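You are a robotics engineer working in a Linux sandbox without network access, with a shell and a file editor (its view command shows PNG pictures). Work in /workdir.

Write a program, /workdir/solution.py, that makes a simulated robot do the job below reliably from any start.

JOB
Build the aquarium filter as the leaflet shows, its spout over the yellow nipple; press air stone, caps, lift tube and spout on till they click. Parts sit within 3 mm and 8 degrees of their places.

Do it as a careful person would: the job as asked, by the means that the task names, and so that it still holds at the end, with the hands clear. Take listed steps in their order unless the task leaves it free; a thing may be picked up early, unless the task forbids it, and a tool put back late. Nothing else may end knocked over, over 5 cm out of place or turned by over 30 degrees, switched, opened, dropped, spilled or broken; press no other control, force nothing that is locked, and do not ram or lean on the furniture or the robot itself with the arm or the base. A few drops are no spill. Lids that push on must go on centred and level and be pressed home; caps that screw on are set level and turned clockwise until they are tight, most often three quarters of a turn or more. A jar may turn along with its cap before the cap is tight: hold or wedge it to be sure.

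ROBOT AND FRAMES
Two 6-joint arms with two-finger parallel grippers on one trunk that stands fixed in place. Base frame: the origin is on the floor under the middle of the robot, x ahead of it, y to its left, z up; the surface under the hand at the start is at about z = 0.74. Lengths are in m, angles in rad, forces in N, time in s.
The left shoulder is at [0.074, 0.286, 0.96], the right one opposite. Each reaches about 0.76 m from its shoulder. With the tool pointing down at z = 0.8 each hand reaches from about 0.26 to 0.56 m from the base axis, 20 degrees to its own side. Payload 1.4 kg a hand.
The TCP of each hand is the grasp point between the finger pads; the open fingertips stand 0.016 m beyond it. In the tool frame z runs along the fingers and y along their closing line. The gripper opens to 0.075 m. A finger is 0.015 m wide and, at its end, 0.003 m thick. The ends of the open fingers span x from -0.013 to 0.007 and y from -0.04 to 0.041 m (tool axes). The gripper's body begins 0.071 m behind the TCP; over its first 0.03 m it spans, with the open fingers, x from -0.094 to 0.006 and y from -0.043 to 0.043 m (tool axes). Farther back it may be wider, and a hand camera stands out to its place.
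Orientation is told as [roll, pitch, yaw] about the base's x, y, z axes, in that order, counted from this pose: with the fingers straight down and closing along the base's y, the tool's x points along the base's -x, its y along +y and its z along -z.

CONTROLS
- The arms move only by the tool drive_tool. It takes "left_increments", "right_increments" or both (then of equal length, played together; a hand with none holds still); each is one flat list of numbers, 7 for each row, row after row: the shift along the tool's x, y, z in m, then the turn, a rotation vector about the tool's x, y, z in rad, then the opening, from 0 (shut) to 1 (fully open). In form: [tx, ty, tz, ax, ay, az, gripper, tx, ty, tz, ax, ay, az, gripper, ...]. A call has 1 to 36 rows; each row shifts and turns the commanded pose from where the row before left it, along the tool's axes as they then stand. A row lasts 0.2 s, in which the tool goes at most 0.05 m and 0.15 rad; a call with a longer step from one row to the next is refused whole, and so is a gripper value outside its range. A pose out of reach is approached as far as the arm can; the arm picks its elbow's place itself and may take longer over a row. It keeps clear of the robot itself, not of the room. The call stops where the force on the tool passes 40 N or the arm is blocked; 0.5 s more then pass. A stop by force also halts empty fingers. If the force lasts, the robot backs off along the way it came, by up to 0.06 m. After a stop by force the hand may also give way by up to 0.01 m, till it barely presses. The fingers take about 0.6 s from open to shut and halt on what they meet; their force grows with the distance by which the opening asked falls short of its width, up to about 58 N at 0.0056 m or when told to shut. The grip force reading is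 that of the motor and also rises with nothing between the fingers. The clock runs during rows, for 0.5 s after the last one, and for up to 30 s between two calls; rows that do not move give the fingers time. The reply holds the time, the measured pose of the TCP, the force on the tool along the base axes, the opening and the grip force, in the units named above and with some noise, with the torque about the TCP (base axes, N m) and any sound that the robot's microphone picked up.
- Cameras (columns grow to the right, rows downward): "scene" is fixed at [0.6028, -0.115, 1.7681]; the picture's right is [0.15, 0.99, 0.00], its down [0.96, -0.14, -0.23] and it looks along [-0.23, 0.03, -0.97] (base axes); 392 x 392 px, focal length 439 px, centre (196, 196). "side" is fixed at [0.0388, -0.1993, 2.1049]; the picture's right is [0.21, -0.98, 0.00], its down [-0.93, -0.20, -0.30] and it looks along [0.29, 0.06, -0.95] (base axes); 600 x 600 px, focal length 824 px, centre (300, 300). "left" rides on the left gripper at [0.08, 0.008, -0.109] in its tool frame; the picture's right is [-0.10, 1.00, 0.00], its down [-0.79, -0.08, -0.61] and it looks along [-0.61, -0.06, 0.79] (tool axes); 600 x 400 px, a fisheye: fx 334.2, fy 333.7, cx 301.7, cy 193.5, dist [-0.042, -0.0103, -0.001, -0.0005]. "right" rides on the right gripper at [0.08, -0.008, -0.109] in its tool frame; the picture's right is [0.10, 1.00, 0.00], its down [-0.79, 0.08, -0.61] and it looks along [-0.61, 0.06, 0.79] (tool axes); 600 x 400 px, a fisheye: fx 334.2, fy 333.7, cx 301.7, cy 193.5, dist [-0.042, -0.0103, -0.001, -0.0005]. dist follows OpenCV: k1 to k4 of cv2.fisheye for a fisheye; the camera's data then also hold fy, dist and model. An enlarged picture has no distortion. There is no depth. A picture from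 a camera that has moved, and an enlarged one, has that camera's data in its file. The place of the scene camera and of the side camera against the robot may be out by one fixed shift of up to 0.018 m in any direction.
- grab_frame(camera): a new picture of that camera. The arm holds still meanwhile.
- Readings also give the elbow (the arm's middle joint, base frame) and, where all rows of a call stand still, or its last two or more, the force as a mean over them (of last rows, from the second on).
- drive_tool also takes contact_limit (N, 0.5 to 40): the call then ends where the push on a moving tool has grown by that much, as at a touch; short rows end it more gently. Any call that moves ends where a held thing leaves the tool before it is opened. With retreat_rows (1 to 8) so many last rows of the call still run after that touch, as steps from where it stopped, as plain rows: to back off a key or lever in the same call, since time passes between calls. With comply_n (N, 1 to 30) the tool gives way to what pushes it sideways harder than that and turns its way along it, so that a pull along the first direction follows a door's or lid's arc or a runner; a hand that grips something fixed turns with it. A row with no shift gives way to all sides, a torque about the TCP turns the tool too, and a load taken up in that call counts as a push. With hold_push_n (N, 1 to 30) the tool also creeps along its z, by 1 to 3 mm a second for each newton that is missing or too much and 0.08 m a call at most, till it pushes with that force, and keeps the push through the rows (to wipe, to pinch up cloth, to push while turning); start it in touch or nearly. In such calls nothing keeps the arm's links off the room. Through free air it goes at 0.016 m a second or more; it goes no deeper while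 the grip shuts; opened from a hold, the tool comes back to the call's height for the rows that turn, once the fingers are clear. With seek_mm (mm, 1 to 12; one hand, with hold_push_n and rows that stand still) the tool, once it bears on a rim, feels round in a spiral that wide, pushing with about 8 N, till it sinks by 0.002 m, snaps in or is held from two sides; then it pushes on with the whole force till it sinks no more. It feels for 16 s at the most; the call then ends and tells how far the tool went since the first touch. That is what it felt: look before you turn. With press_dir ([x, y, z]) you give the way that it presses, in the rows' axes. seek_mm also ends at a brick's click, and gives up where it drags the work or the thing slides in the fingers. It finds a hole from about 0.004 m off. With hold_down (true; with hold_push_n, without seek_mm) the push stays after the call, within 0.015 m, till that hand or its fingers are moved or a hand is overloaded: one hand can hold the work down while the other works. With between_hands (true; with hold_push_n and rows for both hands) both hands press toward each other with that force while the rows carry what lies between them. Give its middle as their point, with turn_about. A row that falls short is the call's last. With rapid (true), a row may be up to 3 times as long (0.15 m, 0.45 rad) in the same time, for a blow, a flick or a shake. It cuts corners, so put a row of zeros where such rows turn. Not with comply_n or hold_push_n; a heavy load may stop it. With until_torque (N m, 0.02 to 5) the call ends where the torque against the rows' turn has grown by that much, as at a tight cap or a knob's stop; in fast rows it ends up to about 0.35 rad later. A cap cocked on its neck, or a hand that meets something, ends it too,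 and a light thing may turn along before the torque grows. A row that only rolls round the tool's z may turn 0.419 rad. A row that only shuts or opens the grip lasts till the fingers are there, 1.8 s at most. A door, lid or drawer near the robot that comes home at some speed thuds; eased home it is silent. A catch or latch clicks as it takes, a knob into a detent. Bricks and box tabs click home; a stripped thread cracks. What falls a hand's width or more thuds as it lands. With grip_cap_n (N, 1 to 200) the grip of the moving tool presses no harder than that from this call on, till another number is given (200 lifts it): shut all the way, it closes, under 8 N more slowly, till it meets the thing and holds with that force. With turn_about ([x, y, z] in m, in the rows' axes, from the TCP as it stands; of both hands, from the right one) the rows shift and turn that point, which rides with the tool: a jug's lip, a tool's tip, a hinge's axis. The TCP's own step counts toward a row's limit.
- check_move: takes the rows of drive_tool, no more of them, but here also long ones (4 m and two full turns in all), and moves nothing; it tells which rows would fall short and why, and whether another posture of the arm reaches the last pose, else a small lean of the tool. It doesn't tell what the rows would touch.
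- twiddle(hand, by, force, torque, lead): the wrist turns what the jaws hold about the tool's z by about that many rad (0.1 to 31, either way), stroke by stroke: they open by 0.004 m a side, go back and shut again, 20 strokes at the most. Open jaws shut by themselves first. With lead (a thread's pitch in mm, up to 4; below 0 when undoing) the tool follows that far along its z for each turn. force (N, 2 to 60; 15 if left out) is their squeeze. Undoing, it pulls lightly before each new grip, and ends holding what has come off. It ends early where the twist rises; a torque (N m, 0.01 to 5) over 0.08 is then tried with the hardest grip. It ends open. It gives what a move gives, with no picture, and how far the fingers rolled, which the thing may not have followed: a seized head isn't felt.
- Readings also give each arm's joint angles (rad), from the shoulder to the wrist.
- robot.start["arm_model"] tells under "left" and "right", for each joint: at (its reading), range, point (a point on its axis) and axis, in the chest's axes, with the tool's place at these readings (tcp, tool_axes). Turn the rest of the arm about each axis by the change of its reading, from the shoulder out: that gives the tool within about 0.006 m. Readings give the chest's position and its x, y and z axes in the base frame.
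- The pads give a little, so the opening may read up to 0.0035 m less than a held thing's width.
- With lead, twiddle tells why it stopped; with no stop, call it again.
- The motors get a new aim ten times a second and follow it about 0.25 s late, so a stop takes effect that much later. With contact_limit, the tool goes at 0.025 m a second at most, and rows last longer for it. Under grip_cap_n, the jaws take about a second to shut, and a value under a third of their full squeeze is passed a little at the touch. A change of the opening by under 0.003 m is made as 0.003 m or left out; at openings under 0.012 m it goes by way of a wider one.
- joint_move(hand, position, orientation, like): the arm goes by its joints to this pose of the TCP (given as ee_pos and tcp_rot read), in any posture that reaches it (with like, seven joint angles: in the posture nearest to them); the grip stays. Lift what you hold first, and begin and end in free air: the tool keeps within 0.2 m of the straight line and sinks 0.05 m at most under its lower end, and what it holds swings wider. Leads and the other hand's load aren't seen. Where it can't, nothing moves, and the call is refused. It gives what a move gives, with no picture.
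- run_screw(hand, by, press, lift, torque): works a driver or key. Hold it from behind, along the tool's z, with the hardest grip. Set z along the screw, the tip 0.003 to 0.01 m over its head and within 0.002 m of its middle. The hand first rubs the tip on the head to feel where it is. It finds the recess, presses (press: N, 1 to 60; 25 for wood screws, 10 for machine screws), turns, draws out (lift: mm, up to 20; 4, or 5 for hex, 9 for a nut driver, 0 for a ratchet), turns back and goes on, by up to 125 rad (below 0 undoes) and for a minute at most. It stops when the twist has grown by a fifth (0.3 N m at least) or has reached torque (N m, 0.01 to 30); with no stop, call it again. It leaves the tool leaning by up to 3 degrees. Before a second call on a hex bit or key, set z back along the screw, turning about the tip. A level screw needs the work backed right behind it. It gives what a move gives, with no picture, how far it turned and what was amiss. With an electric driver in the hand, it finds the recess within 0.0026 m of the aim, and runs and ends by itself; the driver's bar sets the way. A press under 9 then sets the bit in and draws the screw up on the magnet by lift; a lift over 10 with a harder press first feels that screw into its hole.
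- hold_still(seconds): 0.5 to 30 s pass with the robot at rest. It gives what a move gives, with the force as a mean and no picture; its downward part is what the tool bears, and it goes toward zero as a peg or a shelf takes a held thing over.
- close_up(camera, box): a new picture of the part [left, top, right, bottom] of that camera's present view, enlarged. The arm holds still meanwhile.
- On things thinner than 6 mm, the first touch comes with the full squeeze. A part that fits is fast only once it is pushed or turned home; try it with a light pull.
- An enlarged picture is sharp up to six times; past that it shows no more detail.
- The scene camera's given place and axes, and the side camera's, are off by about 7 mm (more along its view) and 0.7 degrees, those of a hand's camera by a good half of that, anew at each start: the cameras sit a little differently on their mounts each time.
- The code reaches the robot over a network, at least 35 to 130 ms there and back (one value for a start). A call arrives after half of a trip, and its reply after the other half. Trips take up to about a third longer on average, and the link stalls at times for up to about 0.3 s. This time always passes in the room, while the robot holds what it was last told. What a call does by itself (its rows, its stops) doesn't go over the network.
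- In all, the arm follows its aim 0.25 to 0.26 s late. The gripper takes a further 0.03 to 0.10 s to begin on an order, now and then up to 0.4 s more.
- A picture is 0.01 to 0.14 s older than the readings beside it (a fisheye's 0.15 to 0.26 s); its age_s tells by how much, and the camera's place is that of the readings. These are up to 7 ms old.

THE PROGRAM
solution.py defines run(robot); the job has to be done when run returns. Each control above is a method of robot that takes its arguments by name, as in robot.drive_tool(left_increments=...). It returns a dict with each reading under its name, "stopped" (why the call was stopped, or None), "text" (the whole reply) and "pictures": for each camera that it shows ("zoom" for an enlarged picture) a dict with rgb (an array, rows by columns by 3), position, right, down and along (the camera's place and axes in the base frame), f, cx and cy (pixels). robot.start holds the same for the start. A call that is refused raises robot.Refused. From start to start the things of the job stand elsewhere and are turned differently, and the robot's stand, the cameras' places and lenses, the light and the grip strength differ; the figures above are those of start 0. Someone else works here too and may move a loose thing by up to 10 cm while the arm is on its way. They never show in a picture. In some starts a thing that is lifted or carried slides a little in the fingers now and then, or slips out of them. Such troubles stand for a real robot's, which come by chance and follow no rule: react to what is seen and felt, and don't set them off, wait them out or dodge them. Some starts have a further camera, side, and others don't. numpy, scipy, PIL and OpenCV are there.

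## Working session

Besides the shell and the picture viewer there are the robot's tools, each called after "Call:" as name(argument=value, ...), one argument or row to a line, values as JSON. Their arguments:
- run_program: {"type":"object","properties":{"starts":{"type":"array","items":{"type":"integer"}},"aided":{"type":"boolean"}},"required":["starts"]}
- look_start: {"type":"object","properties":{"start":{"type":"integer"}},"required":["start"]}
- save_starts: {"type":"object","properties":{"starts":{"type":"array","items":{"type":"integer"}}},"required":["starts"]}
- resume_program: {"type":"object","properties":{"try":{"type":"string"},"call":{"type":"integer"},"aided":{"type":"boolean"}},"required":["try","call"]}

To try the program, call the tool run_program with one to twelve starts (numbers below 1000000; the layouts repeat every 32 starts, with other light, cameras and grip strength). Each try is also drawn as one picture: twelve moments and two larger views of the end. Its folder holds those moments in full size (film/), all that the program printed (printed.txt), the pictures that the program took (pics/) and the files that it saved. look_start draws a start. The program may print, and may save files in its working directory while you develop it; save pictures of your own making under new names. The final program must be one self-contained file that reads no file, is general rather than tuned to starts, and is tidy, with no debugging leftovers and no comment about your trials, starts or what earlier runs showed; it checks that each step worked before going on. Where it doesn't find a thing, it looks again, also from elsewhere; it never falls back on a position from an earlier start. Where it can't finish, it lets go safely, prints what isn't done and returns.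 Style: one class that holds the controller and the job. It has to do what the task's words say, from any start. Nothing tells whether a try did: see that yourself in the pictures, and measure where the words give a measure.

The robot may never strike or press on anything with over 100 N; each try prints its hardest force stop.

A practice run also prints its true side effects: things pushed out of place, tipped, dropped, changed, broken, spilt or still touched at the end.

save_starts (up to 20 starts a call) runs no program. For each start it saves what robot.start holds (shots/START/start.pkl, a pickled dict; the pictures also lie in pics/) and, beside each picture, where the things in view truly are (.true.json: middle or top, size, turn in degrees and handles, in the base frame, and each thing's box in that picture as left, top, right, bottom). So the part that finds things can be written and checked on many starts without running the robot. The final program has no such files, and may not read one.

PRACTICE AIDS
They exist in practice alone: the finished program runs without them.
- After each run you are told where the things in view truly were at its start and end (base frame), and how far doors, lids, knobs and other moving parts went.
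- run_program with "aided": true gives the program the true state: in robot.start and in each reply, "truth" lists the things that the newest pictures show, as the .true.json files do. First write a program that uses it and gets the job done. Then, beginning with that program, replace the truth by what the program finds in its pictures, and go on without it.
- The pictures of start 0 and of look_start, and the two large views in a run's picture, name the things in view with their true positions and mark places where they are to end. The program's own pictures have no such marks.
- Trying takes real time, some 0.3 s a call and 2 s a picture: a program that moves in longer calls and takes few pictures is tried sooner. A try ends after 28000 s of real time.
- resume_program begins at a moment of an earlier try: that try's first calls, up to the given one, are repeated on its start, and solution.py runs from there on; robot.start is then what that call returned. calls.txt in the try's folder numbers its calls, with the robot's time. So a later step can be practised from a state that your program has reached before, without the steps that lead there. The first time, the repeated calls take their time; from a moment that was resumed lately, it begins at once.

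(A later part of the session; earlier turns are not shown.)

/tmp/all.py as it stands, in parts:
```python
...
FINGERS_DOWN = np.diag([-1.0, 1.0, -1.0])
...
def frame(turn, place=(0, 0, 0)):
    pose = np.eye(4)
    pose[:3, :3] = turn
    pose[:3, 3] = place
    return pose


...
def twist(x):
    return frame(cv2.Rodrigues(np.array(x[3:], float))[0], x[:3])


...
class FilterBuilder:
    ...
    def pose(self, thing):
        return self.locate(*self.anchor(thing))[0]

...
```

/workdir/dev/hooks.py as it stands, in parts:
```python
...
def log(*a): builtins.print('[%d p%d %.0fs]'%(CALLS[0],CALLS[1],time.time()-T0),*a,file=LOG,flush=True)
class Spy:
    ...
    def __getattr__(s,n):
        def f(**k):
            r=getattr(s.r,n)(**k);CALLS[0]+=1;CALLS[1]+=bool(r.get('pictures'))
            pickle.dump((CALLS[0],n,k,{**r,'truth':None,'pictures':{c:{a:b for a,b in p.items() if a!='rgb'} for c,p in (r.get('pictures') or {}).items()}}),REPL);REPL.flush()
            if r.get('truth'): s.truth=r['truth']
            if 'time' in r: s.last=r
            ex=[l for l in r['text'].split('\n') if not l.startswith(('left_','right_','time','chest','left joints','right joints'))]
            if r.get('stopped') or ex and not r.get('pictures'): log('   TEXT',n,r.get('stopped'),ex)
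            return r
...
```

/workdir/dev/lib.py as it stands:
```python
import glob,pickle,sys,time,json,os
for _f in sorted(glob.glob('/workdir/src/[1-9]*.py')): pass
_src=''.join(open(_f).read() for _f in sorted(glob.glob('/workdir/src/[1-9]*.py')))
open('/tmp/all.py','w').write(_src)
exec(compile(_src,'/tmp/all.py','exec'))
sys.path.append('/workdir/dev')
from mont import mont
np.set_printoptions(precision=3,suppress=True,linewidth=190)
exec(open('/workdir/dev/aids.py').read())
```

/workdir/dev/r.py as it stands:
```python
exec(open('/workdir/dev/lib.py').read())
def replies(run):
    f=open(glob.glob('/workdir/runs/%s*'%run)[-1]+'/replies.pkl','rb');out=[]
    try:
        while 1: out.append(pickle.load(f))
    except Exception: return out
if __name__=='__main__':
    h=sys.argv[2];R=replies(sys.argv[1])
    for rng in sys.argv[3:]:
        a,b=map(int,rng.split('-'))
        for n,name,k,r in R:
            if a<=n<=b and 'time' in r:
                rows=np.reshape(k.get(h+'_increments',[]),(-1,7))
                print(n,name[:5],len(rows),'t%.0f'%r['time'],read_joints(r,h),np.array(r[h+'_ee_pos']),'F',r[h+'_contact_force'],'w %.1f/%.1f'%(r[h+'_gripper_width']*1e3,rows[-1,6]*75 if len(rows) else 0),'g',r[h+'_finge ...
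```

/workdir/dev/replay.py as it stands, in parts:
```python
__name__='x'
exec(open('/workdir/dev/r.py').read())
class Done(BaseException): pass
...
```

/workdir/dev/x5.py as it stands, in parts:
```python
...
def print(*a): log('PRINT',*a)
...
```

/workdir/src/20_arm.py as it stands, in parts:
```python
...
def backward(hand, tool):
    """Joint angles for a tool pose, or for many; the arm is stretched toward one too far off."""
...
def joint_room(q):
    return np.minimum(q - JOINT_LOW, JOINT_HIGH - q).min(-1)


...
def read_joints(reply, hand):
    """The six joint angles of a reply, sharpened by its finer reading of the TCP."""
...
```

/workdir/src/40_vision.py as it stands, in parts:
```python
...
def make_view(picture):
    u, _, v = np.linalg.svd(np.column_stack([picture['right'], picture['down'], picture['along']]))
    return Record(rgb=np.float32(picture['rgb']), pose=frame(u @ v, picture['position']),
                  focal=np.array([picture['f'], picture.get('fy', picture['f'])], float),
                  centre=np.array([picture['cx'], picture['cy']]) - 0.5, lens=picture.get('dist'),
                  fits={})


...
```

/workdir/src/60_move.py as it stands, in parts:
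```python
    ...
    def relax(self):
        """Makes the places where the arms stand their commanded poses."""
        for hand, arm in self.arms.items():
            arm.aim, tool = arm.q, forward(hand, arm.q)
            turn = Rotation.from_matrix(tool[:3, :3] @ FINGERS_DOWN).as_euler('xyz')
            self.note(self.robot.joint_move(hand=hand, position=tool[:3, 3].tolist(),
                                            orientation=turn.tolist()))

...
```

Call:
run_program(
  starts=[66,67,68,69,70,71,72,73],
)

```text
start 66: the program ran to its end; ended at 1709 s after 1209 calls; force stops 1, the hardest at 62 N; side effects: none; picture: runs/020_start66/film.png
truly, at the start (base frame, m): green media cup middle [0.581, 0.113, 0.758], turned 14.0 degrees; ceramic filter ring middle [0.457, 0.351, 0.752], turned 27.0 degrees; green cup lid middle [0.327, 0.392, 0.747], turned 48.0 degrees; coarse black sponge middle [0.393, 0.063, 0.757], turned -3.0 degrees; fine blue sponge middle [0.466, 0.429, 0.752], turned -100.0 degrees; green media cup middle [0.514, -0.046, 0.758], turned -2.0 degrees; ceramic filter ring middle [0.332, -0.235, 0.752], turned -48.0 degrees; green cup lid middle [0.279, 0.189, 0.747], turned -152.0 degrees; coarse black sponge middle [0.483, -0.226, 0.757], turned 105.0 degrees; fine blue sponge middle [0.502, -0.122, 0.752], turned -164.0 degrees; black end cap middle [0.38, -0.005, 0.748], turned 108.0 degrees; black end cap middle [0.299, -0.146, 0.748], turned 29.0 degrees; blue air stone middle [0.395, 0.337, 0.747], turned 140.0 degrees; clear lift tube middle [0.272, 0.108, 0.754], turned -139.0 degrees; green outlet spout middle [0.601, -0.172, 0.755], turned 13.0 degrees; weighted filter base middle [0.48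, 0.09, 0.81], turned -90.0 degrees
truly, at the end (base frame, m): green media cup middle [0.499, 0.153, 0.78], turned 43.0 degrees; green cup lid middle [0.498, 0.153, 0.799], turned 8.0 degrees; coarse black sponge middle [0.498, 0.153, 0.823], turned -18.0 degrees; fine blue sponge middle [0.499, 0.153, 0.853], turned -160.0 degrees; green media cup middle [0.482, 0.034, 0.78], turned -26.0 degrees; green cup lid middle [0.482, 0.034, 0.799], turned -147.0 degrees; coarse black sponge middle [0.481, 0.034, 0.823], turned -129.0 degrees; fine blue sponge middle [0.482, 0.034, 0.853], turned -128.0 degrees; black end cap middle [0.499, 0.153, 0.876], turned 115.0 degrees; black end cap middle [0.482, 0.034, 0.876], turned 66.0 degrees; clear lift tube middle [0.49, 0.094, 0.835], turned 171.0 degrees; green outlet spout middle [0.601, -0.172, 0.755], turned 13.0 degrees; lavender soap middle [0.35, 0.605, 0.75], turned -86.0 degrees; marigold seed box middle [0.45, 0.605, 0.749], turned -86.0 degrees; red mailer right inner wall middle [0.411, 0.726, 0.741], turned to 0.0 degrees (shut 90.0, open 0.0)
truly, parts that move: red mailer right inner wall turns from 90 (shut) to 0 (open) degrees: 0 at the start, 0 to 0 on the way, 0 at the end

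start 67: the program ran to its end; ended at 1276 s after 807 calls; force stops 0; side effects: none; picture: runs/020_start67/film.png
truly, at the start (base frame, m): green media cup middle [0.362, 0.143, 0.758], turned -94.0 degrees; ceramic filter ring middle [0.575, 0.287, 0.752], turned 92.0 degrees; green cup lid middle [0.451, 0.183, 0.747], turned -38.0 degrees; coarse black sponge middle [0.617, 0.067, 0.757], turned 4.0 degrees; fine blue sponge middle [0.45, 0.365, 0.752], turned 44.0 degrees; green media cup middle [0.711, -0.326, 0.758], turned 138.0 degrees; ceramic filter ring middle [0.542, -0.177, 0.752], turned 172.0 degrees; green cup lid middle [0.517, -0.303, 0.747], turned -4.0 degrees; coarse black sponge middle [0.43, -0.159, 0.757], turned 132.0 degrees; fine blue sponge middle [0.618, -0.177, 0.752], turned 102.0 degrees; black end cap middle [0.361, 0.244, 0.748], turned -7.0 degrees; black end cap middle [0.384, -0.265, 0.748], turned 119.0 degrees; blue air stone middle [0.418, -0.051, 0.747], turned 141.0 degrees; clear lift tube middle [0.676, 0.268, 0.755], turned -86.0 degrees; green outlet spout middle [0.411, 0.056, 0.755], turned 115.0 degrees; weighted filter base middle [0.53, -0.01, 0.81], turned -90.0 degrees
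truly, at the end (base frame, m): green media cup middle [0.521, 0.05, 0.78], turned -101.0 degrees; green cup lid middle [0.521, 0.05, 0.799], turned -61.0 degrees; coarse black sponge middle [0.52, 0.05, 0.823], turned 33.0 degrees; fine blue sponge middle [0.52, 0.05, 0.853], turned 4.0 degrees; green media cup middle [0.518, -0.069, 0.78], turned 136.0 degrees; green cup lid middle [0.517, -0.07, 0.799], turned 19.0 degrees; coarse black sponge middle [0.517, -0.07, 0.823], turned 135.0 degrees; fine blue sponge middle [0.518, -0.07, 0.853], turned 124.0 degrees; black end cap middle [0.521, 0.05, 0.876], turned 7.0 degrees; black end cap middle [0.518, -0.07, 0.876], turned 117.0 degrees; clear lift tube middle [0.52, -0.01, 0.835], turned 145.0 degrees; green outlet spout middle [0.51, -0.01, 0.915], turned -91.0 degrees; lavender soap middle [0.4, 0.505, 0.75], turned -86.0 degrees; marigold seed box middle [0.5, 0.505, 0.749], turned -86.0 degrees; red mailer right front ear middle [0.374, 0.705, 0.741], turned to -0.0 degrees (shut 90.0, open 0.0); red mailer right inner wall middle [0.461, 0.626, 0.741], turned to 0.0 degrees (shut 90.0, open 0.0)
truly, parts that move: red mailer right front ear turns from 90 (shut) to 0 (open) degrees: -0 at the start, -0 to -0 on the way, -0 at the end; red mailer right inner wall turns from 90 (shut) to 0 (open) degrees: 0 at the start, 0 to 0 on the way, 0 at the end

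start 68: the program ran to its end; ended at 1230 s after 829 calls; force stops 0; side effects: none; picture: runs/020_start68/film.png
truly, at the start (base frame, m): green media cup middle [0.373, 0.013, 0.758], turned 152.0 degrees; ceramic filter ring middle [0.497, 0.312, 0.752], turned 31.0 degrees; green cup lid middle [0.285, 0.003, 0.747], turned 94.0 degrees; coarse black sponge middle [0.673, 0.376, 0.757], turned 22.0 degrees; fine blue sponge middle [0.366, 0.122, 0.752], turned -78.0 degrees; green media cup middle [0.568, -0.312, 0.758], turned 149.0 degrees; ceramic filter ring middle [0.396, -0.144, 0.752], turned 61.0 degrees; green cup lid middle [0.313, -0.23, 0.747], turned 67.0 degrees; coarse black sponge middle [0.451, -0.284, 0.757], turned 104.0 degrees; fine blue sponge middle [0.508, -0.186, 0.752], turned 91.0 degrees; black end cap middle [0.538, -0.093, 0.748], turned -15.0 degrees; black end cap middle [0.752, -0.221, 0.748], turned 118.0 degrees; blue air stone middle [0.42, -0.21, 0.747], turned 12.0 degrees; clear lift tube middle [0.475, 0.209, 0.755], turned -12.0 degrees; green outlet spout middle [0.573, -0.019, 0.755], turned -161.0 degrees; weighted filter base middle [0.48, 0.04, 0.81], turned -90.0 degrees
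truly, at the end (base frame, m): green media cup middle [0.479, 0.1, 0.78], turned 162.0 degrees; green cup lid middle [0.479, 0.1, 0.799], turned 131.0 degrees; coarse black sponge middle [0.479, 0.1, 0.823], turned -1.0 degrees; fine blue sponge middle [0.479, 0.1, 0.853], turned -75.0 degrees; green media cup middle [0.48, -0.02, 0.78], turned 168.0 degrees; green cup lid middle [0.48, -0.019, 0.799], turned 80.0 degrees; coarse black sponge middle [0.48, -0.02, 0.823], turned 165.0 degrees; fine blue sponge middle [0.48, -0.02, 0.853], turned 109.0 degrees; black end cap middle [0.48, 0.1, 0.876], turned 14.0 degrees; black end cap middle [0.48, -0.02, 0.876], turned 105.0 degrees; blue air stone middle [0.48, 0.04, 0.789], turned -135.0 degrees; clear lift tube middle [0.48, 0.04, 0.835], turned 175.0 degrees; green outlet spout middle [0.47, 0.04, 0.915], turned -90.0 degrees; lavender soap middle [0.35, 0.555, 0.75], turned -86.0 degrees; marigold seed box middle [0.45, 0.555, 0.749], turned -86.0 degrees; red mailer right inner wall middle [0.411, 0.676, 0.741], turned to 0.0 degrees (shut 90.0, open 0.0)
truly, parts that move: red mailer right inner wall turns from 90 (shut) to 0 (open) degrees: 0 at the start, 0 to 0 on the way, 0 at the end

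start 69: the program ran to its end; ended at 924 s after 858 calls; force stops 0; side effects: none; picture: runs/020_start69/film.png
truly, at the start (base frame, m): green media cup middle [0.373, 0.274, 0.758], turned -82.0 degrees; ceramic filter ring middle [0.365, 0.119, 0.752], turned 154.0 degrees; green cup lid middle [0.31, -0.037, 0.747], turned 67.0 degrees; coarse black sponge middle [0.592, 0.226, 0.757], turned -16.0 degrees; fine blue sponge middle [0.562, 0.367, 0.752], turned -50.0 degrees; green media cup middle [0.546, -0.159, 0.758], turned -94.0 degrees; ceramic filter ring middle [0.409, -0.136, 0.752], turned 180.0 degrees; green cup lid middle [0.316, -0.265, 0.747], turned -81.0 degrees; coarse black sponge middle [0.448, -0.228, 0.757], turned -55.0 degrees; fine blue sponge middle [0.638, -0.282, 0.752], turned 143.0 degrees; black end cap middle [0.483, -0.118, 0.748], turned 162.0 degrees; black end cap middle [0.317, -0.135, 0.748], turned -163.0 degrees; blue air stone middle [0.484, 0.202, 0.747], turned -21.0 degrees; clear lift tube middle [0.477, 0.342, 0.755], turned 88.0 degrees; green outlet spout middle [0.581, 0.106, 0.755], turned -126.0 degrees; weighted filter base middle [0.48, 0.04, 0.81], turned -90.0 degrees
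truly, at the end (base frame, m): green media cup middle [0.48, 0.1, 0.78], turned -83.0 degrees; green cup lid middle [0.48, 0.101, 0.799], turned 83.0 degrees; coarse black sponge middle [0.481, 0.1, 0.823], turned -20.0 degrees; fine blue sponge middle [0.562, 0.367, 0.752], turned -50.0 degrees; green media cup middle [0.48, -0.02, 0.78], turned -123.0 degrees; green cup lid middle [0.479, -0.02, 0.799], turned -66.0 degrees; coarse black sponge middle [0.418, -0.057, 0.767], turned -62.0 degrees; fine blue sponge middle [0.638, -0.282, 0.752], turned 143.0 degrees; black end cap middle [0.483, -0.118, 0.748], turned 162.0 degrees; black end cap middle [0.317, -0.135, 0.748], turned -163.0 degrees; blue air stone middle [0.48, 0.04, 0.789], turned -155.0 degrees; clear lift tube middle [0.477, 0.342, 0.755], turned 88.0 degrees; green outlet spout middle [0.581, 0.106, 0.755], turned -126.0 degrees; lavender soap middle [0.35, 0.555, 0.75], turned -86.0 degrees; marigold seed box middle [0.45, 0.555, 0.749], turned -86.0 degrees; red mailer right inner wall middle [0.411, 0.676, 0.741], turned to 0.0 degrees (shut 90.0, open 0.0)
truly, parts that move: red mailer right inner wall turns from 90 (shut) to 0 (open) degrees: 0 at the start, 0 to 0 on the way, 0 at the end

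start 70: the program ran to its end; ended at 662 s after 607 calls; force stops 0; side effects: none; picture: runs/020_start70/film.png
truly, at the start (base frame, m): green media cup middle [0.465, 0.258, 0.758], turned 105.0 degrees; ceramic filter ring middle [0.557, 0.303, 0.752], turned 102.0 degrees; green cup lid middle [0.409, 0.042, 0.747], turned -123.0 degrees; coarse black sponge middle [0.414, 0.138, 0.757], turned 170.0 degrees; fine blue sponge middle [0.615, 0.154, 0.752], turned -137.0 degrees; green media cup middle [0.419, -0.091, 0.758], turned 32.0 degrees; ceramic filter ring middle [0.391, -0.187, 0.752], turned 149.0 degrees; green cup lid middle [0.762, -0.345, 0.747], turned 53.0 degrees; coarse black sponge middle [0.576, -0.231, 0.757], turned -87.0 degrees; fine blue sponge middle [0.436, -0.363, 0.752], turned -69.0 degrees; black end cap middle [0.518, 0.117, 0.748], turned 53.0 degrees; black end cap middle [0.355, -0.292, 0.748], turned -67.0 degrees; blue air stone middle [0.346, 0.161, 0.747], turned 110.0 degrees; clear lift tube middle [0.585, 0.112, 0.755], turned 109.0 degrees; green outlet spout middle [0.629, -0.122, 0.755], turned -15.0 degrees; weighted filter base middle [0.53, -0.06, 0.81], turned -90.0 degrees
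truly, at the end (base frame, m): green media cup middle [0.531, 0.001, 0.78], turned 85.0 degrees; ceramic filter ring middle [0.53, 0.001, 0.778], turned 55.0 degrees; green cup lid middle [0.53, 0.0, 0.799], turned -138.0 degrees; coarse black sponge middle [0.414, 0.138, 0.757], turned 170.0 degrees; fine blue sponge middle [0.615, 0.154, 0.752], turned -137.0 degrees; green media cup middle [0.53, -0.12, 0.78], turned 22.0 degrees; ceramic filter ring middle [0.53, -0.119, 0.778], turned 149.0 degrees; green cup lid middle [0.762, -0.345, 0.747], turned 53.0 degrees; coarse black sponge middle [0.576, -0.231, 0.757], turned -87.0 degrees; fine blue sponge middle [0.436, -0.363, 0.752], turned -69.0 degrees; black end cap middle [0.518, 0.117, 0.748], turned 53.0 degrees; black end cap middle [0.355, -0.292, 0.748], turned -67.0 degrees; blue air stone middle [0.53, -0.06, 0.789], turned 168.0 degrees; clear lift tube middle [0.585, 0.112, 0.755], turned 109.0 degrees; green outlet spout middle [0.497, -0.217, 0.755], turned -45.0 degrees; lavender soap middle [0.4, 0.455, 0.75], turned -86.0 degrees

start 71: the program ran to its end; ended at 1670 s after 998 calls; force stops 0; side effects: sf cap2 is still touched; picture: runs/020_start71/film.png
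truly, at the start (base frame, m): green media cup middle [0.437, -0.075, 0.758], turned 6.0 degrees; ceramic filter ring middle [0.711, 0.315, 0.752], turned 23.0 degrees; green cup lid middle [0.631, 0.177, 0.747], turned 176.0 degrees; coarse black sponge middle [0.398, 0.17, 0.757], turned 104.0 degrees; fine blue sponge middle [0.413, 0.307, 0.752], turned 148.0 degrees; green media cup middle [0.632, -0.264, 0.758], turned -131.0 degrees; ceramic filter ring middle [0.458, -0.202, 0.752], turned 39.0 degrees; green cup lid middle [0.32, -0.009, 0.747], turned 145.0 degrees; coarse black sponge middle [0.544, -0.154, 0.757], turned -154.0 degrees; fine blue sponge middle [0.636, -0.026, 0.752], turned -78.0 degrees; black end cap middle [0.506, 0.424, 0.748], turned -50.0 degrees; black end cap middle [0.345, -0.178, 0.748], turned 99.0 degrees; blue air stone middle [0.365, 0.063, 0.747], turned -43.0 degrees; clear lift tube middle [0.575, 0.297, 0.755], turned 164.0 degrees; green outlet spout middle [0.635, 0.059, 0.755], turned -72.0 degrees; weighted filter base middle [0.53, 0.04, 0.81], turned -90.0 degrees
truly, at the end (base frame, m): green media cup middle [0.53, 0.1, 0.78], turned 54.0 degrees; green cup lid middle [0.53, 0.099, 0.799], turned 179.0 degrees; coarse black sponge middle [0.53, 0.1, 0.823], turned 89.0 degrees; fine blue sponge middle [0.53, 0.1, 0.853], turned 105.0 degrees; green media cup middle [0.53, -0.019, 0.78], turned -111.0 degrees; green cup lid middle [0.53, -0.02, 0.799], turned 121.0 degrees; coarse black sponge middle [0.53, -0.021, 0.823], turned -136.0 degrees; fine blue sponge middle [0.53, -0.02, 0.853], turned -116.0 degrees; black end cap middle [0.531, 0.1, 0.876], turned -70.0 degrees; black end cap middle [0.529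, -0.02, 0.928], turned 87.0 degrees; blue air stone middle [0.53, 0.04, 0.789], turned -165.0 degrees; clear lift tube middle [0.575, 0.297, 0.755], turned 164.0 degrees; green outlet spout middle [0.635, 0.059, 0.755], turned -72.0 degrees; weighted filter base middle [0.53, 0.04, 0.81], turned -90.0 degrees; filter leaflet middle [0.789, 0.04, 0.873], turned -90.0 degrees; lavender soap middle [0.4, 0.555, 0.75], turned -86.0 degrees
truly, parts that move: red mailer right inner wall turns from 90 (shut) to 0 (open) degrees: 0 at the start, 0 to 0 on the way, 0 at the end

start 72: the program ran to its end; ended at 1451 s after 880 calls; force stops 0; side effects: none; picture: runs/020_start72/film.png
truly, at the start (base frame, m): green media cup middle [0.41, 0.138, 0.758], turned -99.0 degrees; ceramic filter ring middle [0.381, -0.006, 0.752], turned 72.0 degrees; green cup lid middle [0.497, 0.151, 0.747], turned 36.0 degrees; coarse black sponge middle [0.305, 0.186, 0.757], turned -124.0 degrees; fine blue sponge middle [0.635, 0.336, 0.752], turned -146.0 degrees; green media cup middle [0.311, -0.187, 0.758], turned 172.0 degrees; ceramic filter ring middle [0.395, -0.166, 0.752], turned -81.0 degrees; green cup lid middle [0.274, -0.016, 0.747], turned -64.0 degrees; coarse black sponge middle [0.682, -0.304, 0.757], turned -118.0 degrees; fine blue sponge middle [0.544, -0.289, 0.752], turned -128.0 degrees; black end cap middle [0.611, 0.224, 0.748], turned 6.0 degrees; black end cap middle [0.565, -0.149, 0.748], turned -168.0 degrees; blue air stone middle [0.43, 0.267, 0.747], turned 71.0 degrees; clear lift tube middle [0.502, 0.268, 0.755], turned 142.0 degrees; green outlet spout middle [0.594, 0.098, 0.755], turned 95.0 degrees; weighted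 filter base middle [0.48, -0.01, 0.81], turned -90.0 degrees
truly, at the end (base frame, m): green media cup middle [0.48, 0.051, 0.78], turned -102.0 degrees; green cup lid middle [0.48, 0.051, 0.799], turned 19.0 degrees; coarse black sponge middle [0.392, 0.017, 0.767], turned -75.0 degrees; fine blue sponge middle [0.635, 0.336, 0.752], turned -146.0 degrees; green media cup middle [0.479, -0.069, 0.78], turned 156.0 degrees; green cup lid middle [0.479, -0.069, 0.799], turned -94.0 degrees; coarse black sponge middle [0.682, -0.304, 0.757], turned -118.0 degrees; fine blue sponge middle [0.544, -0.289, 0.752], turned -128.0 degrees; black end cap middle [0.611, 0.224, 0.748], turned 6.0 degrees; black end cap middle [0.565, -0.149, 0.748], turned -168.0 degrees; blue air stone middle [0.479, -0.009, 0.789], turned -150.0 degrees; clear lift tube middle [0.502, 0.268, 0.755], turned 142.0 degrees; green outlet spout middle [0.594, 0.098, 0.755], turned 95.0 degrees; lavender soap middle [0.35, 0.505, 0.75], turned -86.0 degrees; marigold seed box middle [0.45, 0.505, 0.749], turned -86.0 degrees; red mailer right front ear middle [0.324, 0.705, 0.741], turned to -0.0 degrees (shut 90.0, open 0.0)
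truly, parts that move: red mailer right front ear turns from 90 (shut) to 0 (open) degrees: -0 at the start, -0 to -0 on the way, -0 at the end; red mailer right inner wall turns from 90 (shut) to 0 (open) degrees: 0 at the start, 0 to 0 on the way, 0 at the end

start 73: the program ran to its end; ended at 704 s after 644 calls; force stops 0; side effects: none; picture: runs/020_start73/film.png
truly, at the start (base frame, m): green media cup middle [0.487, 0.304, 0.758], turned -31.0 degrees; ceramic filter ring middle [0.391, 0.352, 0.752], turned 85.0 degrees; green cup lid middle [0.289, 0.1, 0.747], turned -2.0 degrees; coarse black sponge middle [0.561, 0.172, 0.757], turned 52.0 degrees; fine blue sponge middle [0.667, 0.307, 0.752], turned 56.0 degrees; green media cup middle [0.335, -0.315, 0.758], turned -97.0 degrees; ceramic filter ring middle [0.425, -0.339, 0.752], turned 23.0 degrees; green cup lid middle [0.372, -0.141, 0.747], turned 46.0 degrees; coarse black sponge middle [0.376, -0.049, 0.757], turned 164.0 degrees; fine blue sponge middle [0.573, -0.124, 0.752], turned 13.0 degrees; black end cap middle [0.602, 0.062, 0.748], turned -8.0 degrees; black end cap middle [0.496, -0.203, 0.748], turned -169.0 degrees; blue air stone middle [0.369, 0.061, 0.747], turned 94.0 degrees; clear lift tube middle [0.388, 0.176, 0.755], turned -60.0 degrees; green outlet spout middle [0.558, -0.303, 0.755], turned -8.0 degrees; weighted filter base middle [0.48, -0.01, 0.81], turned -90.0 degrees
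truly, at the end (base frame, m): green media cup middle [0.479, 0.05, 0.78], turned -61.0 degrees; ceramic filter ring middle [0.48, 0.05, 0.778], turned 39.0 degrees; green cup lid middle [0.289, 0.1, 0.747], turned -2.0 degrees; coarse black sponge middle [0.561, 0.172, 0.757], turned 52.0 degrees; fine blue sponge middle [0.667, 0.307, 0.752], turned 56.0 degrees; green media cup middle [0.48, -0.071, 0.78], turned -96.0 degrees; ceramic filter ring middle [0.479, -0.07, 0.778], turned 58.0 degrees; green cup lid middle [0.372, -0.141, 0.747], turned 46.0 degrees; coarse black sponge middle [0.376, -0.049, 0.757], turned 164.0 degrees; fine blue sponge middle [0.573, -0.124, 0.752], turned 13.0 degrees; black end cap middle [0.602, 0.062, 0.748], turned -8.0 degrees; black end cap middle [0.496, -0.203, 0.748], turned -169.0 degrees; blue air stone middle [0.48, -0.01, 0.789], turned 150.0 degrees; clear lift tube middle [0.388, 0.176, 0.755], turned -60.0 degrees; green outlet spout middle [0.558, -0.303, 0.755], turned -8.0 degrees; lavender soap middle [0.35, 0.505, 0.75], turned -86.0 degrees
```

```bash
cd /workdir && cat > dev/mis.sh <<'EOF'
#!/bin/bash
# mishaps per run
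for d in /workdir/runs/$1*; do echo "== $(basename $d) $(tail -1 $d/log.txt | cut -c1-40)"; grep -E "PRINT|thud|Traceback|Error|RELAY|force on|blocked|INSPECT.*False" $d/log.txt | sed -E 's/ p[0-9]+ [0-9]+s\]/]/; s/PRINT (Trying again: )?//; s/ +TEXT drive_tool//; s/PLAN ([a-z ]+) .*RELAY.*/relay \1/; s/INSPECT ([a-z ]+) .*/unseated \1/' | cut -c1-90 | awk '{k=$0; sub(/^\[[0-9]+\]/,"",k); if(k!=p)printf "%s ",$0; else printf "+"; p=k}'; echo; done
EOF
cat > dev/lg.sh <<'EOF'
#!/bin/bash
awk -F'[[ ]' -v a=$2 -v b=$3 '$2>=a && $2<=b' /workdir/runs/$1*/log.txt | sed -E 's/; the commanded pose.*//; s/TEXT drive_tool stopped in//; s/ [0-9]+s\]/]/; s/ +/ /g' | cut -c1-${4:-190}
EOF
chmod +x dev/*.sh; dev/mis.sh 020
```

```text
== 020_start66 [1209 p497 2666s] END
[89] unseated air stone [198] the ring is not on the base. [417] the black sponge is not seen in the hand. [424] the black sponge is not where it was. [526] stopped in row 1 (left hand): the force on the tool passed its limit at 62 N (the re [528] the left arm stopped in row 1 (left hand): the force on the tool passed its limit at [536] the blue sponge is not where it was. [731] unseated lift tube [747] relay spout [763] the right hand does not get to its place. [790] relay spout [817] the right hand does not get to its place. [844] relay spout [873] the right hand does not get to its place. [900] relay spout [928] the right hand does not get to its place. [955] relay spout [983] the right hand does not get to its place. [1010] relay spout [1039] the right hand does not get to its place. [1066] relay spout [1094] the right hand does not get to its place. [1121] relay spout [1150] the right hand does not get to its place. [1177] relay spout [1206] the right hand does not get to its place. [1209] Not done: spout 
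== 020_start67 [807 p310 2377s] END
[95] unseated air stone [210] the ring is not on the base. +[627] the cap is not where it was. [727] unseated lift tube [747] relay spout [807] The filter is built. 
== 020_start68 [829 p318 2201s] END
[58] relay spout [75] relay air stone [87] the air stone is not seen in the hand. [119] relay air stone [139] the air stone is not where it was. [447] the black sponge is not where it was. [635] the cap does not go on. [704] unseated cap [762] unseated lift tube [811] unseated spout [829] The filter is built. 
== 020_start69 [858 p548 1464s] END
[134] the base is not where it was. +++++[488] the black sponge is not where it was. [599] the black sponge is not on the base. [631] the black sponge is not where it was. +++++++[858] Not done: black sponge, blue sponge, blue sponge, cap, cap, lift tube, spout 
== 020_start70 [607 p387 964s] END
[67] relay spout [116] unseated air stone [281] the lid is not where it was. ++++++++[607] Not done: lid, black sponge, black sponge, blue sponge, blue sponge, cap, cap, lift  
== 020_start71 [998 p462 2873s] END
[86] unseated air stone [404] the blue sponge is not on the base. ++++[704] unseated blue sponge [823] the cap is not seen in the hand. ++[984] the cap does not go on. [985] there is no place for the cap. +++++++++++++[998] Not done: cap, lift tube, spout 
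== 020_start72 [880 p514 1934s] END
[309] the black sponge is not on the base. ++++++++[880] Not done: black sponge, black sponge, blue sponge, blue sponge, cap, cap, lift tube, 
== 020_start73 [644 p347 901s] END
[249] the left hand does not get to its place. ++++++++[644] Not done: lid, lid, black sponge, black sponge, blue sponge, blue sponge, cap, cap,  
```

```bash
cd /workdir && dev/lg.sh 020_start66 190 199; echo; dev/lg.sh 020_start66 406 425; echo; dev/lg.sh 020_start66 505 536; python3 dev/r.py 020_start66 left 411-417 521-528 | cut -c1-140; dev/lg.sh 020_start66 747 763;  python3 dev/r.py 020_start66 right 748-763 | cut -c1-140
```

```text
[191 p74] lower ring [ -0.3 60.3 130.9] -> [ 0.4 60.2 59.9] tilt [ 0.2 -0.4] over 33.9 True
[194 p75] look left [0. 0.2 0.2] base:0.63/65%/3 +ring:0.30/39%/4
[196 p76] look left [-0.2 -0.5 -0.1] base:0.64/94%/4 +ring:0.35/56%/14
[198 p77] look left [0.3 0.7 0. ] base:0.59/61%/7
[198 p77] PRINT Trying again: the ring is not on the base.

[406 p157] settle tol 1.5 miss 0.5 in 1
[407 p158] look right [0.5 0.4 0.5] *blac:0.64/60%/8
[410 p158] settle tol 1.0 miss 0.4 in 3
[413 p158] lean 3 [ -3.9 -64.9 133.1] F [0.7 2.3 1.5] clicks 0
[414 p158] lean 7 [-16.3 -77.9 113.3] F [0.8 1.7 1. ] clicks 0
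[415 p158] lean 0 [-18.5 -80.2 108.6] F [5.9 4.3 1.1] clicks 0
[415 p158] lower black sponge [ 0. -60. 142.9] -> [-18.5 -80.2 108.6] tilt [5. 3.4] over 42.6 True
[416 p159] look right [-1. 0.7 -0.7] *blac:0.26/58%/90
[417 p160] look right [-0.6 -0.3 -0.1] base:0.32/36%/37 *blac:0.23/64%/67
[417 p160] PRINT Trying again: the black sponge is not seen in the hand.
[419 p161] look right [ 0.8 -0.5 0.1] *blac:0.43/65%/32
[420 p161] settle tol 3.0 miss 1.9 in 1
[424 p162] look right [-0.3 0.3 -0.3] blac:0.34/100%/395
[424 p162] PRINT Trying again: the black sponge is not where it was.

[505 p196] grasp blue sponge left w 50.5
[507 p197] look left [-0.2 -0.2 0.2] *blue:0.29/60%/377
[508 p198] look left [-0. 0. -0.] *blue:0.30/64%/125
[510 p199] look left [-1. 1.4 0.2] base:0.56/52%/3 *blue:0.83/66%/4 +lid:0.56/39%/870 +lid:0.34/41%/514 +blac:0.41/77%/0
[511 p200] look left [ 0.1 -0.6 -1.2] *blue:0.78/58%/4
[513 p200] settle tol 1.5 miss 0.4 in 2
[514 p201] look left [ 1.2 -1.5 0.2] *blue:0.80/59%/3 +blac:0.39/61%/51
[515 p201] settle tol 1.0 miss 0.9 in 1
[520 p201] lean 3 [ 0.5 60.9 131.7] F [1.6 0.2 2.5] clicks 0
[521 p201] lean 7 [ -7.2 61.7 118. ] F [-5. 0.7 0.7] clicks 0
[522 p201] lean 0 [ -7.2 61.4 117. ] F [ 3.8 -0.6 2.1] clicks 0
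[522 p201] lower blue sponge [ 0.8 60.6 143.1] -> [ -7.2 61.4 117. ] tilt [ 2.1 -0.9] over 16.0 True
[523 p202] look left [-0.6 0.2 0.8] *blue:0.16/58%/16
[524 p203] look left [-0.1 0.2 0.1] base:0.52/28%/6 *blue:0.35/63%/181 +lid:0.29/39%/185 +blac:0.38/51%/3
[525 p203] lower blue sponge [ 1. 61.6 123.2] -> [15.2 57.8 67.3] tilt [-30. 8.8] over -33.7 True
[526 p203] row 1 (left hand): the force on the tool passed its limit at 62 N (the readings are from after the stop)
[527 p203] TEXT joint_move None ['stops so far: 1, the hardest at 62 N']
[528 p203] TEXT joint_move None ['stops so far: 1, the hardest at 62 N']
[528 p203] PRINT Trying again: the left arm stopped in row 1 (left hand): the force on the tool passed its limit at 62 N (the readings are from after the stop)
[529 p203] TEXT drive_tool None ['stops so far: 1, the hardest at 62 N']
[530 p203] TEXT drive_tool None ['stops so far: 1, the hardest at 62 N']
[531 p204] look left [ 0.5 -0.1 -0.1] base:0.49/33%/7 *blue:0.00/100%/0 +lid:0.21/41%/2 +lid:0.43/34%/12 +blac:0.40/83%/5
[532 p204] TEXT drive_tool None ['stops so far: 1, the hardest at 62 N']
[532 p204] settle tol 3.0 miss 1.8 in 1
[533 p204] TEXT drive_tool None ['stops so far: 1, the hardest at 62 N']
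[534 p204] TEXT drive_tool None ['stops so far: 1, the hardest at 62 N']
[535 p204] TEXT drive_tool None ['stops so far: 1, the hardest at 62 N']
[536 p205] look left [0.1 0. 0.2] base:0.52/30%/5 blue:0.02/100%/1322 +lid:0.36/34%/1 +lid:0.42/30%/10 +blac:0.40/82%/9
[536 p205] PRINT Trying again: the blue sponge is not where it was.
411 drive 0 t668 [ 0.899 -0.262  1.891  1.353 -0.002 -0.009] [0.181 0.452 1.016] F [0.5, 0.1, 1.0] w 74.0/0.0 g 0.0 
412 drive 0 t669 [ 0.899 -0.262  1.891  1.353 -0.002 -0.009] [0.181 0.452 1.016] F [-0.3, 0.0, 1.6] w 74.0/0.0 g 0.0 
413 drive 0 t670 [ 0.899 -0.262  1.891  1.353 -0.002 -0.009] [0.181 0.452 1.016] F [0.1, 0.5, 0.6] w 74.0/0.0 g 0.1 
414 drive 0 t672 [ 0.899 -0.262  1.891  1.353 -0.002 -0.009] [0.181 0.452 1.016] F [-0.5, -0.1, 0.7] w 74.0/0.0 g 0.1 
415 drive 0 t673 [ 0.899 -0.262  1.891  1.353 -0.002 -0.009] [0.181 0.452 1.016] F [-0.4, -0.3, 0.0] w 74.0/0.0 g 0.0 
521 drive 3 t798 [-0.31   0.958  0.766  1.404  0.013  0.093] [0.486 0.165 0.893] F [-5.0, 0.7, 0.7] w 50.7/50.5 g 2.0 
522 drive 3 t799 [-0.311  0.959  0.763  1.405  0.014  0.093] [0.486 0.165 0.893] F [3.8, -0.6, 2.1] w 50.5/50.5 g 1.1 
525 drive 20 t806 [-0.316  1.291  0.336  1.57  -0.005  0.087] [0.503 0.16  0.842] F [0.4, -0.5, 19.5] w 50.9/50.5 g 2.5 
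526 drive 4 t807 [-0.318  1.385  0.306  1.536 -0.005  0.089] [0.504 0.159 0.803] F [-1.8, 0.3, 2.5] w 73.9/74.0 g 0.5 stopped in row 1 (left
527 joint 0 t808 [-0.319  1.385  0.295  1.543 -0.009  0.089] [0.505 0.159 0.806] F [-3.1, 2.0, 2.1] w 73.9/0.0 g 0.0 
528 joint 0 t808 [-0.319  1.385  0.29   1.544 -0.009  0.091] [0.505 0.159 0.807] F [-2.1, 0.5, 1.4] w 73.9/0.0 g 0.0 
[747 p288] look left [-0.3 1. 0.2] +cap:0.36/100%/0
[747 p288] INSPECT lift tube 0 [ 1.3 0.3 20.6] True
[747 p288] CHECKPOINT spout0
[747 p288] PLAN spout 0 [ 589.4 -144.4 16.8] cost 7.7 right RELAY [314.3 -96.8 756.5] tilts [25.7 26. ] fall 0.0 w 42.0 5.5s
[748 p288] TEXT drive_tool None ['stops so far: 1, the hardest at 62 N']
[749 p288] TEXT drive_tool None ['stops so far: 1, the hardest at 62 N']
[750 p289] look right [ 0.1 -0.1 0.3] 
[751 p289] TEXT drive_tool None ['stops so far: 1, the hardest at 62 N']
[752 p289] TEXT drive_tool None ['stops so far: 1, the hardest at 62 N']
[753 p289] TEXT drive_tool None ['stops so far: 1, the hardest at 62 N']
[754 p289] TEXT drive_tool None ['stops so far: 1, the hardest at 62 N']
[755 p289] TEXT drive_tool None ['stops so far: 1, the hardest at 62 N']
[756 p289] TEXT drive_tool None ['stops so far: 1, the hardest at 62 N']
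[757 p289] TEXT drive_tool None ['stops so far: 1, the hardest at 62 N']
[758 p289] TEXT drive_tool None ['stops so far: 1, the hardest at 62 N']
[759 p289] TEXT drive_tool None ['stops so far: 1, the hardest at 62 N']
[760 p289] TEXT drive_tool None ['stops so far: 1, the hardest at 62 N']
[761 p289] TEXT drive_tool None ['stops so far: 1, the hardest at 62 N']
[762 p289] TEXT drive_tool None ['stops so far: 1, the hardest at 62 N']
[763 p289] TEXT drive_tool None ['stops so far: 1, the hardest at 62 N']
[763 p289] PRINT Trying again: the right hand does not get to its place.
748 drive 0 t1182 [-0.96  -0.243  1.993  1.256 -0.035 -0.066] [ 0.176 -0.46   0.988] F [1.9, -2.8, 1.0] w 73.7/0.0 g 0.1 
749 drive 20 t1187 [ 0.244  0.91   1.253  0.449 -0.009  0.017] [ 0.592 -0.165  0.805] F [-5.9, -0.6, 0.4] w 59.7/60.0 g 0.1 
751 drive 5 t1189 [ 0.244  0.96   1.255  0.376 -0.007  0.016] [ 0.6   -0.164  0.784] F [1.7, -0.1, 2.2] w 59.7/60.0 g 0.0 
752 drive 5 t1191 [ 0.243  0.938  1.264  0.383 -0.007  0.01 ] [ 0.599 -0.165  0.793] F [3.1, -0.6, -0.7] w 59.7/60.0 g 0.0 
753 drive 5 t1192 [ 0.243  0.955  1.267  0.38  -0.005  0.002] [ 0.596 -0.166  0.783] F [-2.7, -0.7, 1.1] w 59.7/60.0 g 0.1 
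754 drive 4 t1194 [ 0.242  0.949  1.266  0.393 -0.005  0.002] [ 0.594 -0.167  0.785] F [-4.4, 0.0, -0.7] w 59.7/60.0 g 0.1 
755 drive 4 t1195 [ 0.241  0.954  1.265  0.394 -0.002  0.002] [ 0.594 -0.168  0.783] F [-5.4, -0.6, 1.7] w 59.7/60.0 g 0.1 
756 drive 4 t1197 [ 0.243  0.947  1.265  0.393 -0.002  0.002] [ 0.596 -0.167  0.787] F [6.2, 1.4, -1.8] w 59.7/60.0 g 0.1 
757 drive 4 t1198 [ 0.243  0.949  1.269  0.386 -0.002  0.   ] [ 0.595 -0.167  0.785] F [-2.8, -1.8, 1.2] w 59.7/60.0 g 0.1 
758 drive 4 t1200 [ 0.244  0.957  1.266  0.389 -0.002 -0.002] [ 0.594 -0.167  0.781] F [-4.5, -1.5, 1.3] w 59.7/60.0 g 0.0 
759 drive 4 t1201 [ 0.243  0.947  1.265  0.387 -0.002  0.009] [ 0.597 -0.166  0.787] F [5.0, 2.2, -1.5] w 59.7/60.0 g 0.2 
760 drive 4 t1202 [ 0.242  0.95   1.27   0.385 -0.002  0.002] [ 0.595 -0.167  0.784] F [-6.2, -0.7, 1.4] w 59.7/60.0 g 0.0 
761 drive 4 t1204 [ 0.242  0.958  1.26   0.384 -0.002 -0.003] [ 0.597 -0.167  0.783] F [4.3, 1.2, 0.3] w 59.7/60.0 g 0.0 
762 drive 4 t1205 [ 0.241  0.949  1.261  0.392 -0.002  0.007] [ 0.597 -0.167  0.787] F [0.2, -0.5, -1.5] w 59.7/60.0 g 0.1 
763 drive 4 t1207 [ 0.242  0.951  1.263  0.385 -0.001 -0.002] [ 0.597 -0.167  0.786] F [0.2, 1.0, 1.1] w 59.7/60.0 g 0.1 
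```

```bash
cd /workdir && sed -i "s/'right joints'))\]/'right joints','stops so far'))]/" dev/hooks.py && sed -i "s#| sed -E 's/; the commanded#| grep -v 'stops so far: ., the hardest at .. N.\\\\]\$' | sed -E 's/; the commanded#" dev/lg.sh && cat > dev/drift.py <<'EOF'
__name__='x'
exec(open('/workdir/dev/r.py').read())
R=replies(sys.argv[1]);h=sys.argv[2];a,b=map(int,sys.argv[3:5]);aim=None
for n,name,k,r in R:
    if 'time' not in r: continue
    q=read_joints(r,h)
    if name=='joint_move' and k['hand']==h:
        aim=frame(Rotation.from_euler('xyz',k['orientation']).as_matrix()@FINGERS_DOWN,k['position'])
    elif h+'_increments' in k:
        room=9
        for row in np.reshape(k[h+'_increments'],(-1,7)): aim=aim@twist(row[:6]);room=min(room,joint_room(backward(h,aim)))
    else: continue
    if a<=n<=b: print(n,name[:5],((backward(h,aim)-q)*1e3).round(),(q*1e3).round(),'room %.3f'%room,(r['stopped'] or '')[:40], [l for l in r['text'].split('\n') if not l.startswith(('left','right','time','chest','stop'))])
EOF
python3 dev/drift.py 020_start66 right 700 750; dev/lg.sh 020_start66 695 747 | grep -v "look\|settle"
```

```text
715 drive [  12.   88. -145.  102.   18.   13.] [ 734.  311. 1453. 1074.    0.   19.] room 0.184  []
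732 drive [ 60. -24. -94. 109.  53.  64.] [-960. -243. 1993. 1256.  -35.  -66.] room 0.171  []
749 drive [  9.  31. -74.  79.  37.  -4.] [ 244.  910. 1253.  449.   -9.   17.] room 0.204  []
[695 p275] INSPECT cap -1 [ 0.2 -60.1 127.3] True
[695 p275] CHECKPOINT lift0
[695 p275] PLAN lift tube 0 [330.9 167.2 17.7] cost 3.5 left seat tilts [20.8 72.2] fall 0.0 w 25.0 0.2s
[706 p277] grasp lift tube left w 24.6
[722 p283] lower lift tube [-0.4 0.3 65.9] -> [-0.7 0.9 53. ] tilt [ 0. -0.6] over 30.5 True
[725 p284] lower lift tube [-0.7 1.1 53. ] -> [ 0.3 -0.2 22.3] tilt [ 0.1 -0.3] over -0.2 True
[727 p284] lean 8 [ 0.7 2.4 23.2] F [-0.2 0.5 8.3] clicks 0
[728 p284] lean 0 [ 0.2 1. 21.9] F [ 0.4 -1.3 0.9] clicks 0
[731 p285] INSPECT lift tube 0 [-0.1 -0.5 22.1] False
[739 p287] grasp lift tube left w 24.6
[739 p287] lower lift tube [ 0.3 0.4 22.2] -> [ 0.3 0.4 22.2] tilt [-0.1 -0.3] over -0.3 True
[741 p287] lean 10 [ 0.6 1. 23.1] F [ 4.3 -2. 11.9] clicks 0
[742 p287] lean 16 [ 0.9 1.6 23.6] F [ 3.4 -1.1 17.6] clicks 0
[743 p287] lean 22 [-1.1 2.1 22.8] F [-0.7 0.7 21.1] clicks 1
[744 p287] lean 0 [ 0.1 0.7 20.7] F [ 2.9 -0.7 3.2] clicks 1
[747 p288] INSPECT lift tube 0 [ 1.3 0.3 20.6] True
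[747 p288] CHECKPOINT spout0
[747 p288] PLAN spout 0 [ 589.4 -144.4 16.8] cost 7.7 right RELAY [314.3 -96.8 756.5] tilts [25.7 26. ] fall 0.0 w 42.0 5.5s
```

```bash
cd /workdir && python3 dev/drift.py 020_start66 right 520 700 | awk 'NR%4==1' | cut -c1-130; python3 dev/drift.py 020_start73 left 130 260 | awk 'NR%3==1' | cut -c1-130
```

```text
528 joint [ 0.  0. -0.  0.  0.  0.] [-899. -253. 1901. 1353.    1.   -5.] room 0.179  []
585 drive [  3.  15. -11.   4.  -9.   1.] [ 386.  304. 1449. 1175. -379. -920.] room 0.358  []
593 drive [-4.  3. -8.  2.  7. -3.] [-899. -242. 1902. 1350.    1.   -2.] room 0.184  []
603 drive [  0.  13.   9. -13.   5.  -1.] [ 409.  686. 1822.   63.   59.   86.] room 1.219  []
608 drive [ 0. -0.  0.  0. -0.  0.] [ 408.  696. 1831.   44.   56.   86.] room 1.219  []
617 drive [  0. -15.  14. -14.  -7.  -1.] [ 663.  710. 1166.  698. -121. -222.] room 0.770  []
623 drive [-4. 21. 13.  5. 13. -3.] [ 664.  841. 1044.  794. -110. -234.] room 0.629  []
628 drive [ 57. -19. -98. 112.  62.  70.] [-960. -236. 2008. 1246.  -56.  -65.] room 0.178  []
696 drive [  60.  -22. -105.  112.   66.   70.] [-960. -241. 1981. 1252.  -50.  -59.] room 0.172  []
130 drive [-1. 10.  5. -7.  1. -5.] [-549.  572. 2157. -539.    4.  -31.] room 0.888  []
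135 drive [  4.  20. -23.  -3.  -7.   5.] [-1178.  1162.  1023.   -47.   -84.   -99.] room 0.600  []
139 drive [ 2. 18. -6.  9.  1. -6.] [-1179.  1201.  1034.   -92.   -84.   -99.] room 0.622  []
142 drive [ 1.  2. -7.  2.  2. -2.] [-1180.  1199.  1035.  -101.   -75.   -98.] room 0.628  []
148 drive [  4.  12.   2. -12.   5.  -8.] [-640.  535. 1639.   31.  355.  229.] room 1.041  []
152 drive [  2.  12.  10. -22.   6.  -1.] [-643.  547. 1652.    1.  355.  227.] room 1.039  []
156 drive [ -5.  12.   8. -18.  -7.  -2.] [-646.  632. 1731. -166.  353.  225.] room 1.047  []
159 drive [ -4.  14.   3. -11.  -6.  -5.] [-649.  773. 1782. -363.  351.  223.] room 1.048  []
162 drive [ -9. -16. -15.  11. -12.  -9.] [-654.  725. 1676. -222.  349.  220.] room 1.053  []
168 drive [ 3.  9.  2.  1. -7. -5.] [ 172.  420. 2258.  108.  -19. -129.] room 0.790  []
171 drive [-1. -4.  3. -2. -1.  3.] [ 162.  435. 2260.   91.  -19. -129.] room 0.787  []
174 drive [ -4. -15. -10.   8.  -3.  -2.] [ 164.  301. 2206.  278.  -31. -127.] room 0.808  []
181 drive [ -2. -17.   3.  -6.  -1.  -5.] [-546.  714. 1137.  928.    9.  -35.] room 0.601  []
184 drive [ 6.  9.  7. -9.  6. -0.] [-540.  716. 1157.  906.   12.  -33.] room 0.630  []
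188 drive [ 3. 18. -5. -1.  8.  1.] [-542.  723. 1251.  798.   11.  -33.] room 0.678  []
191 drive [ 4. 13.  4. -8.  1.  2.] [-541.  778. 1347.  652.    9.  -33.] room 0.866  []
195 drive [ 4. -4.  1. 12.  1. -5.] [ 902. -264. 1904. 1347.  -10.    9.] room 0.177  []
237 drive [ 13.  58.  17. -73.  -8.  -5.] [-748.  295. 2371.  128.  -33. -223.] room 0.662  []
240 drive [ 14.  76.  25. -79. -19. -10.] [-743.  298. 2374.  126.  -26. -223.] room 0.650  []
243 drive [ 11.  82.  32. -81. -28. -14.] [-738.  296. 2376.  127.  -24. -222.] room 0.642  []
246 drive [  5.  84.  37. -88. -28. -20.] [-740.  296. 2374.  133.  -26. -220.] room 0.638  []
249 drive [   7.   97.   31. -109.  -31.  -24.] [-737.  295. 2381.  138.  -26. -218.] room 0.638  []
252 drive [ 39. -84. 125. -73. -17.   3.] [ 874. -171. 1772. 1428.   25.   -0.] room 0.182  []
```

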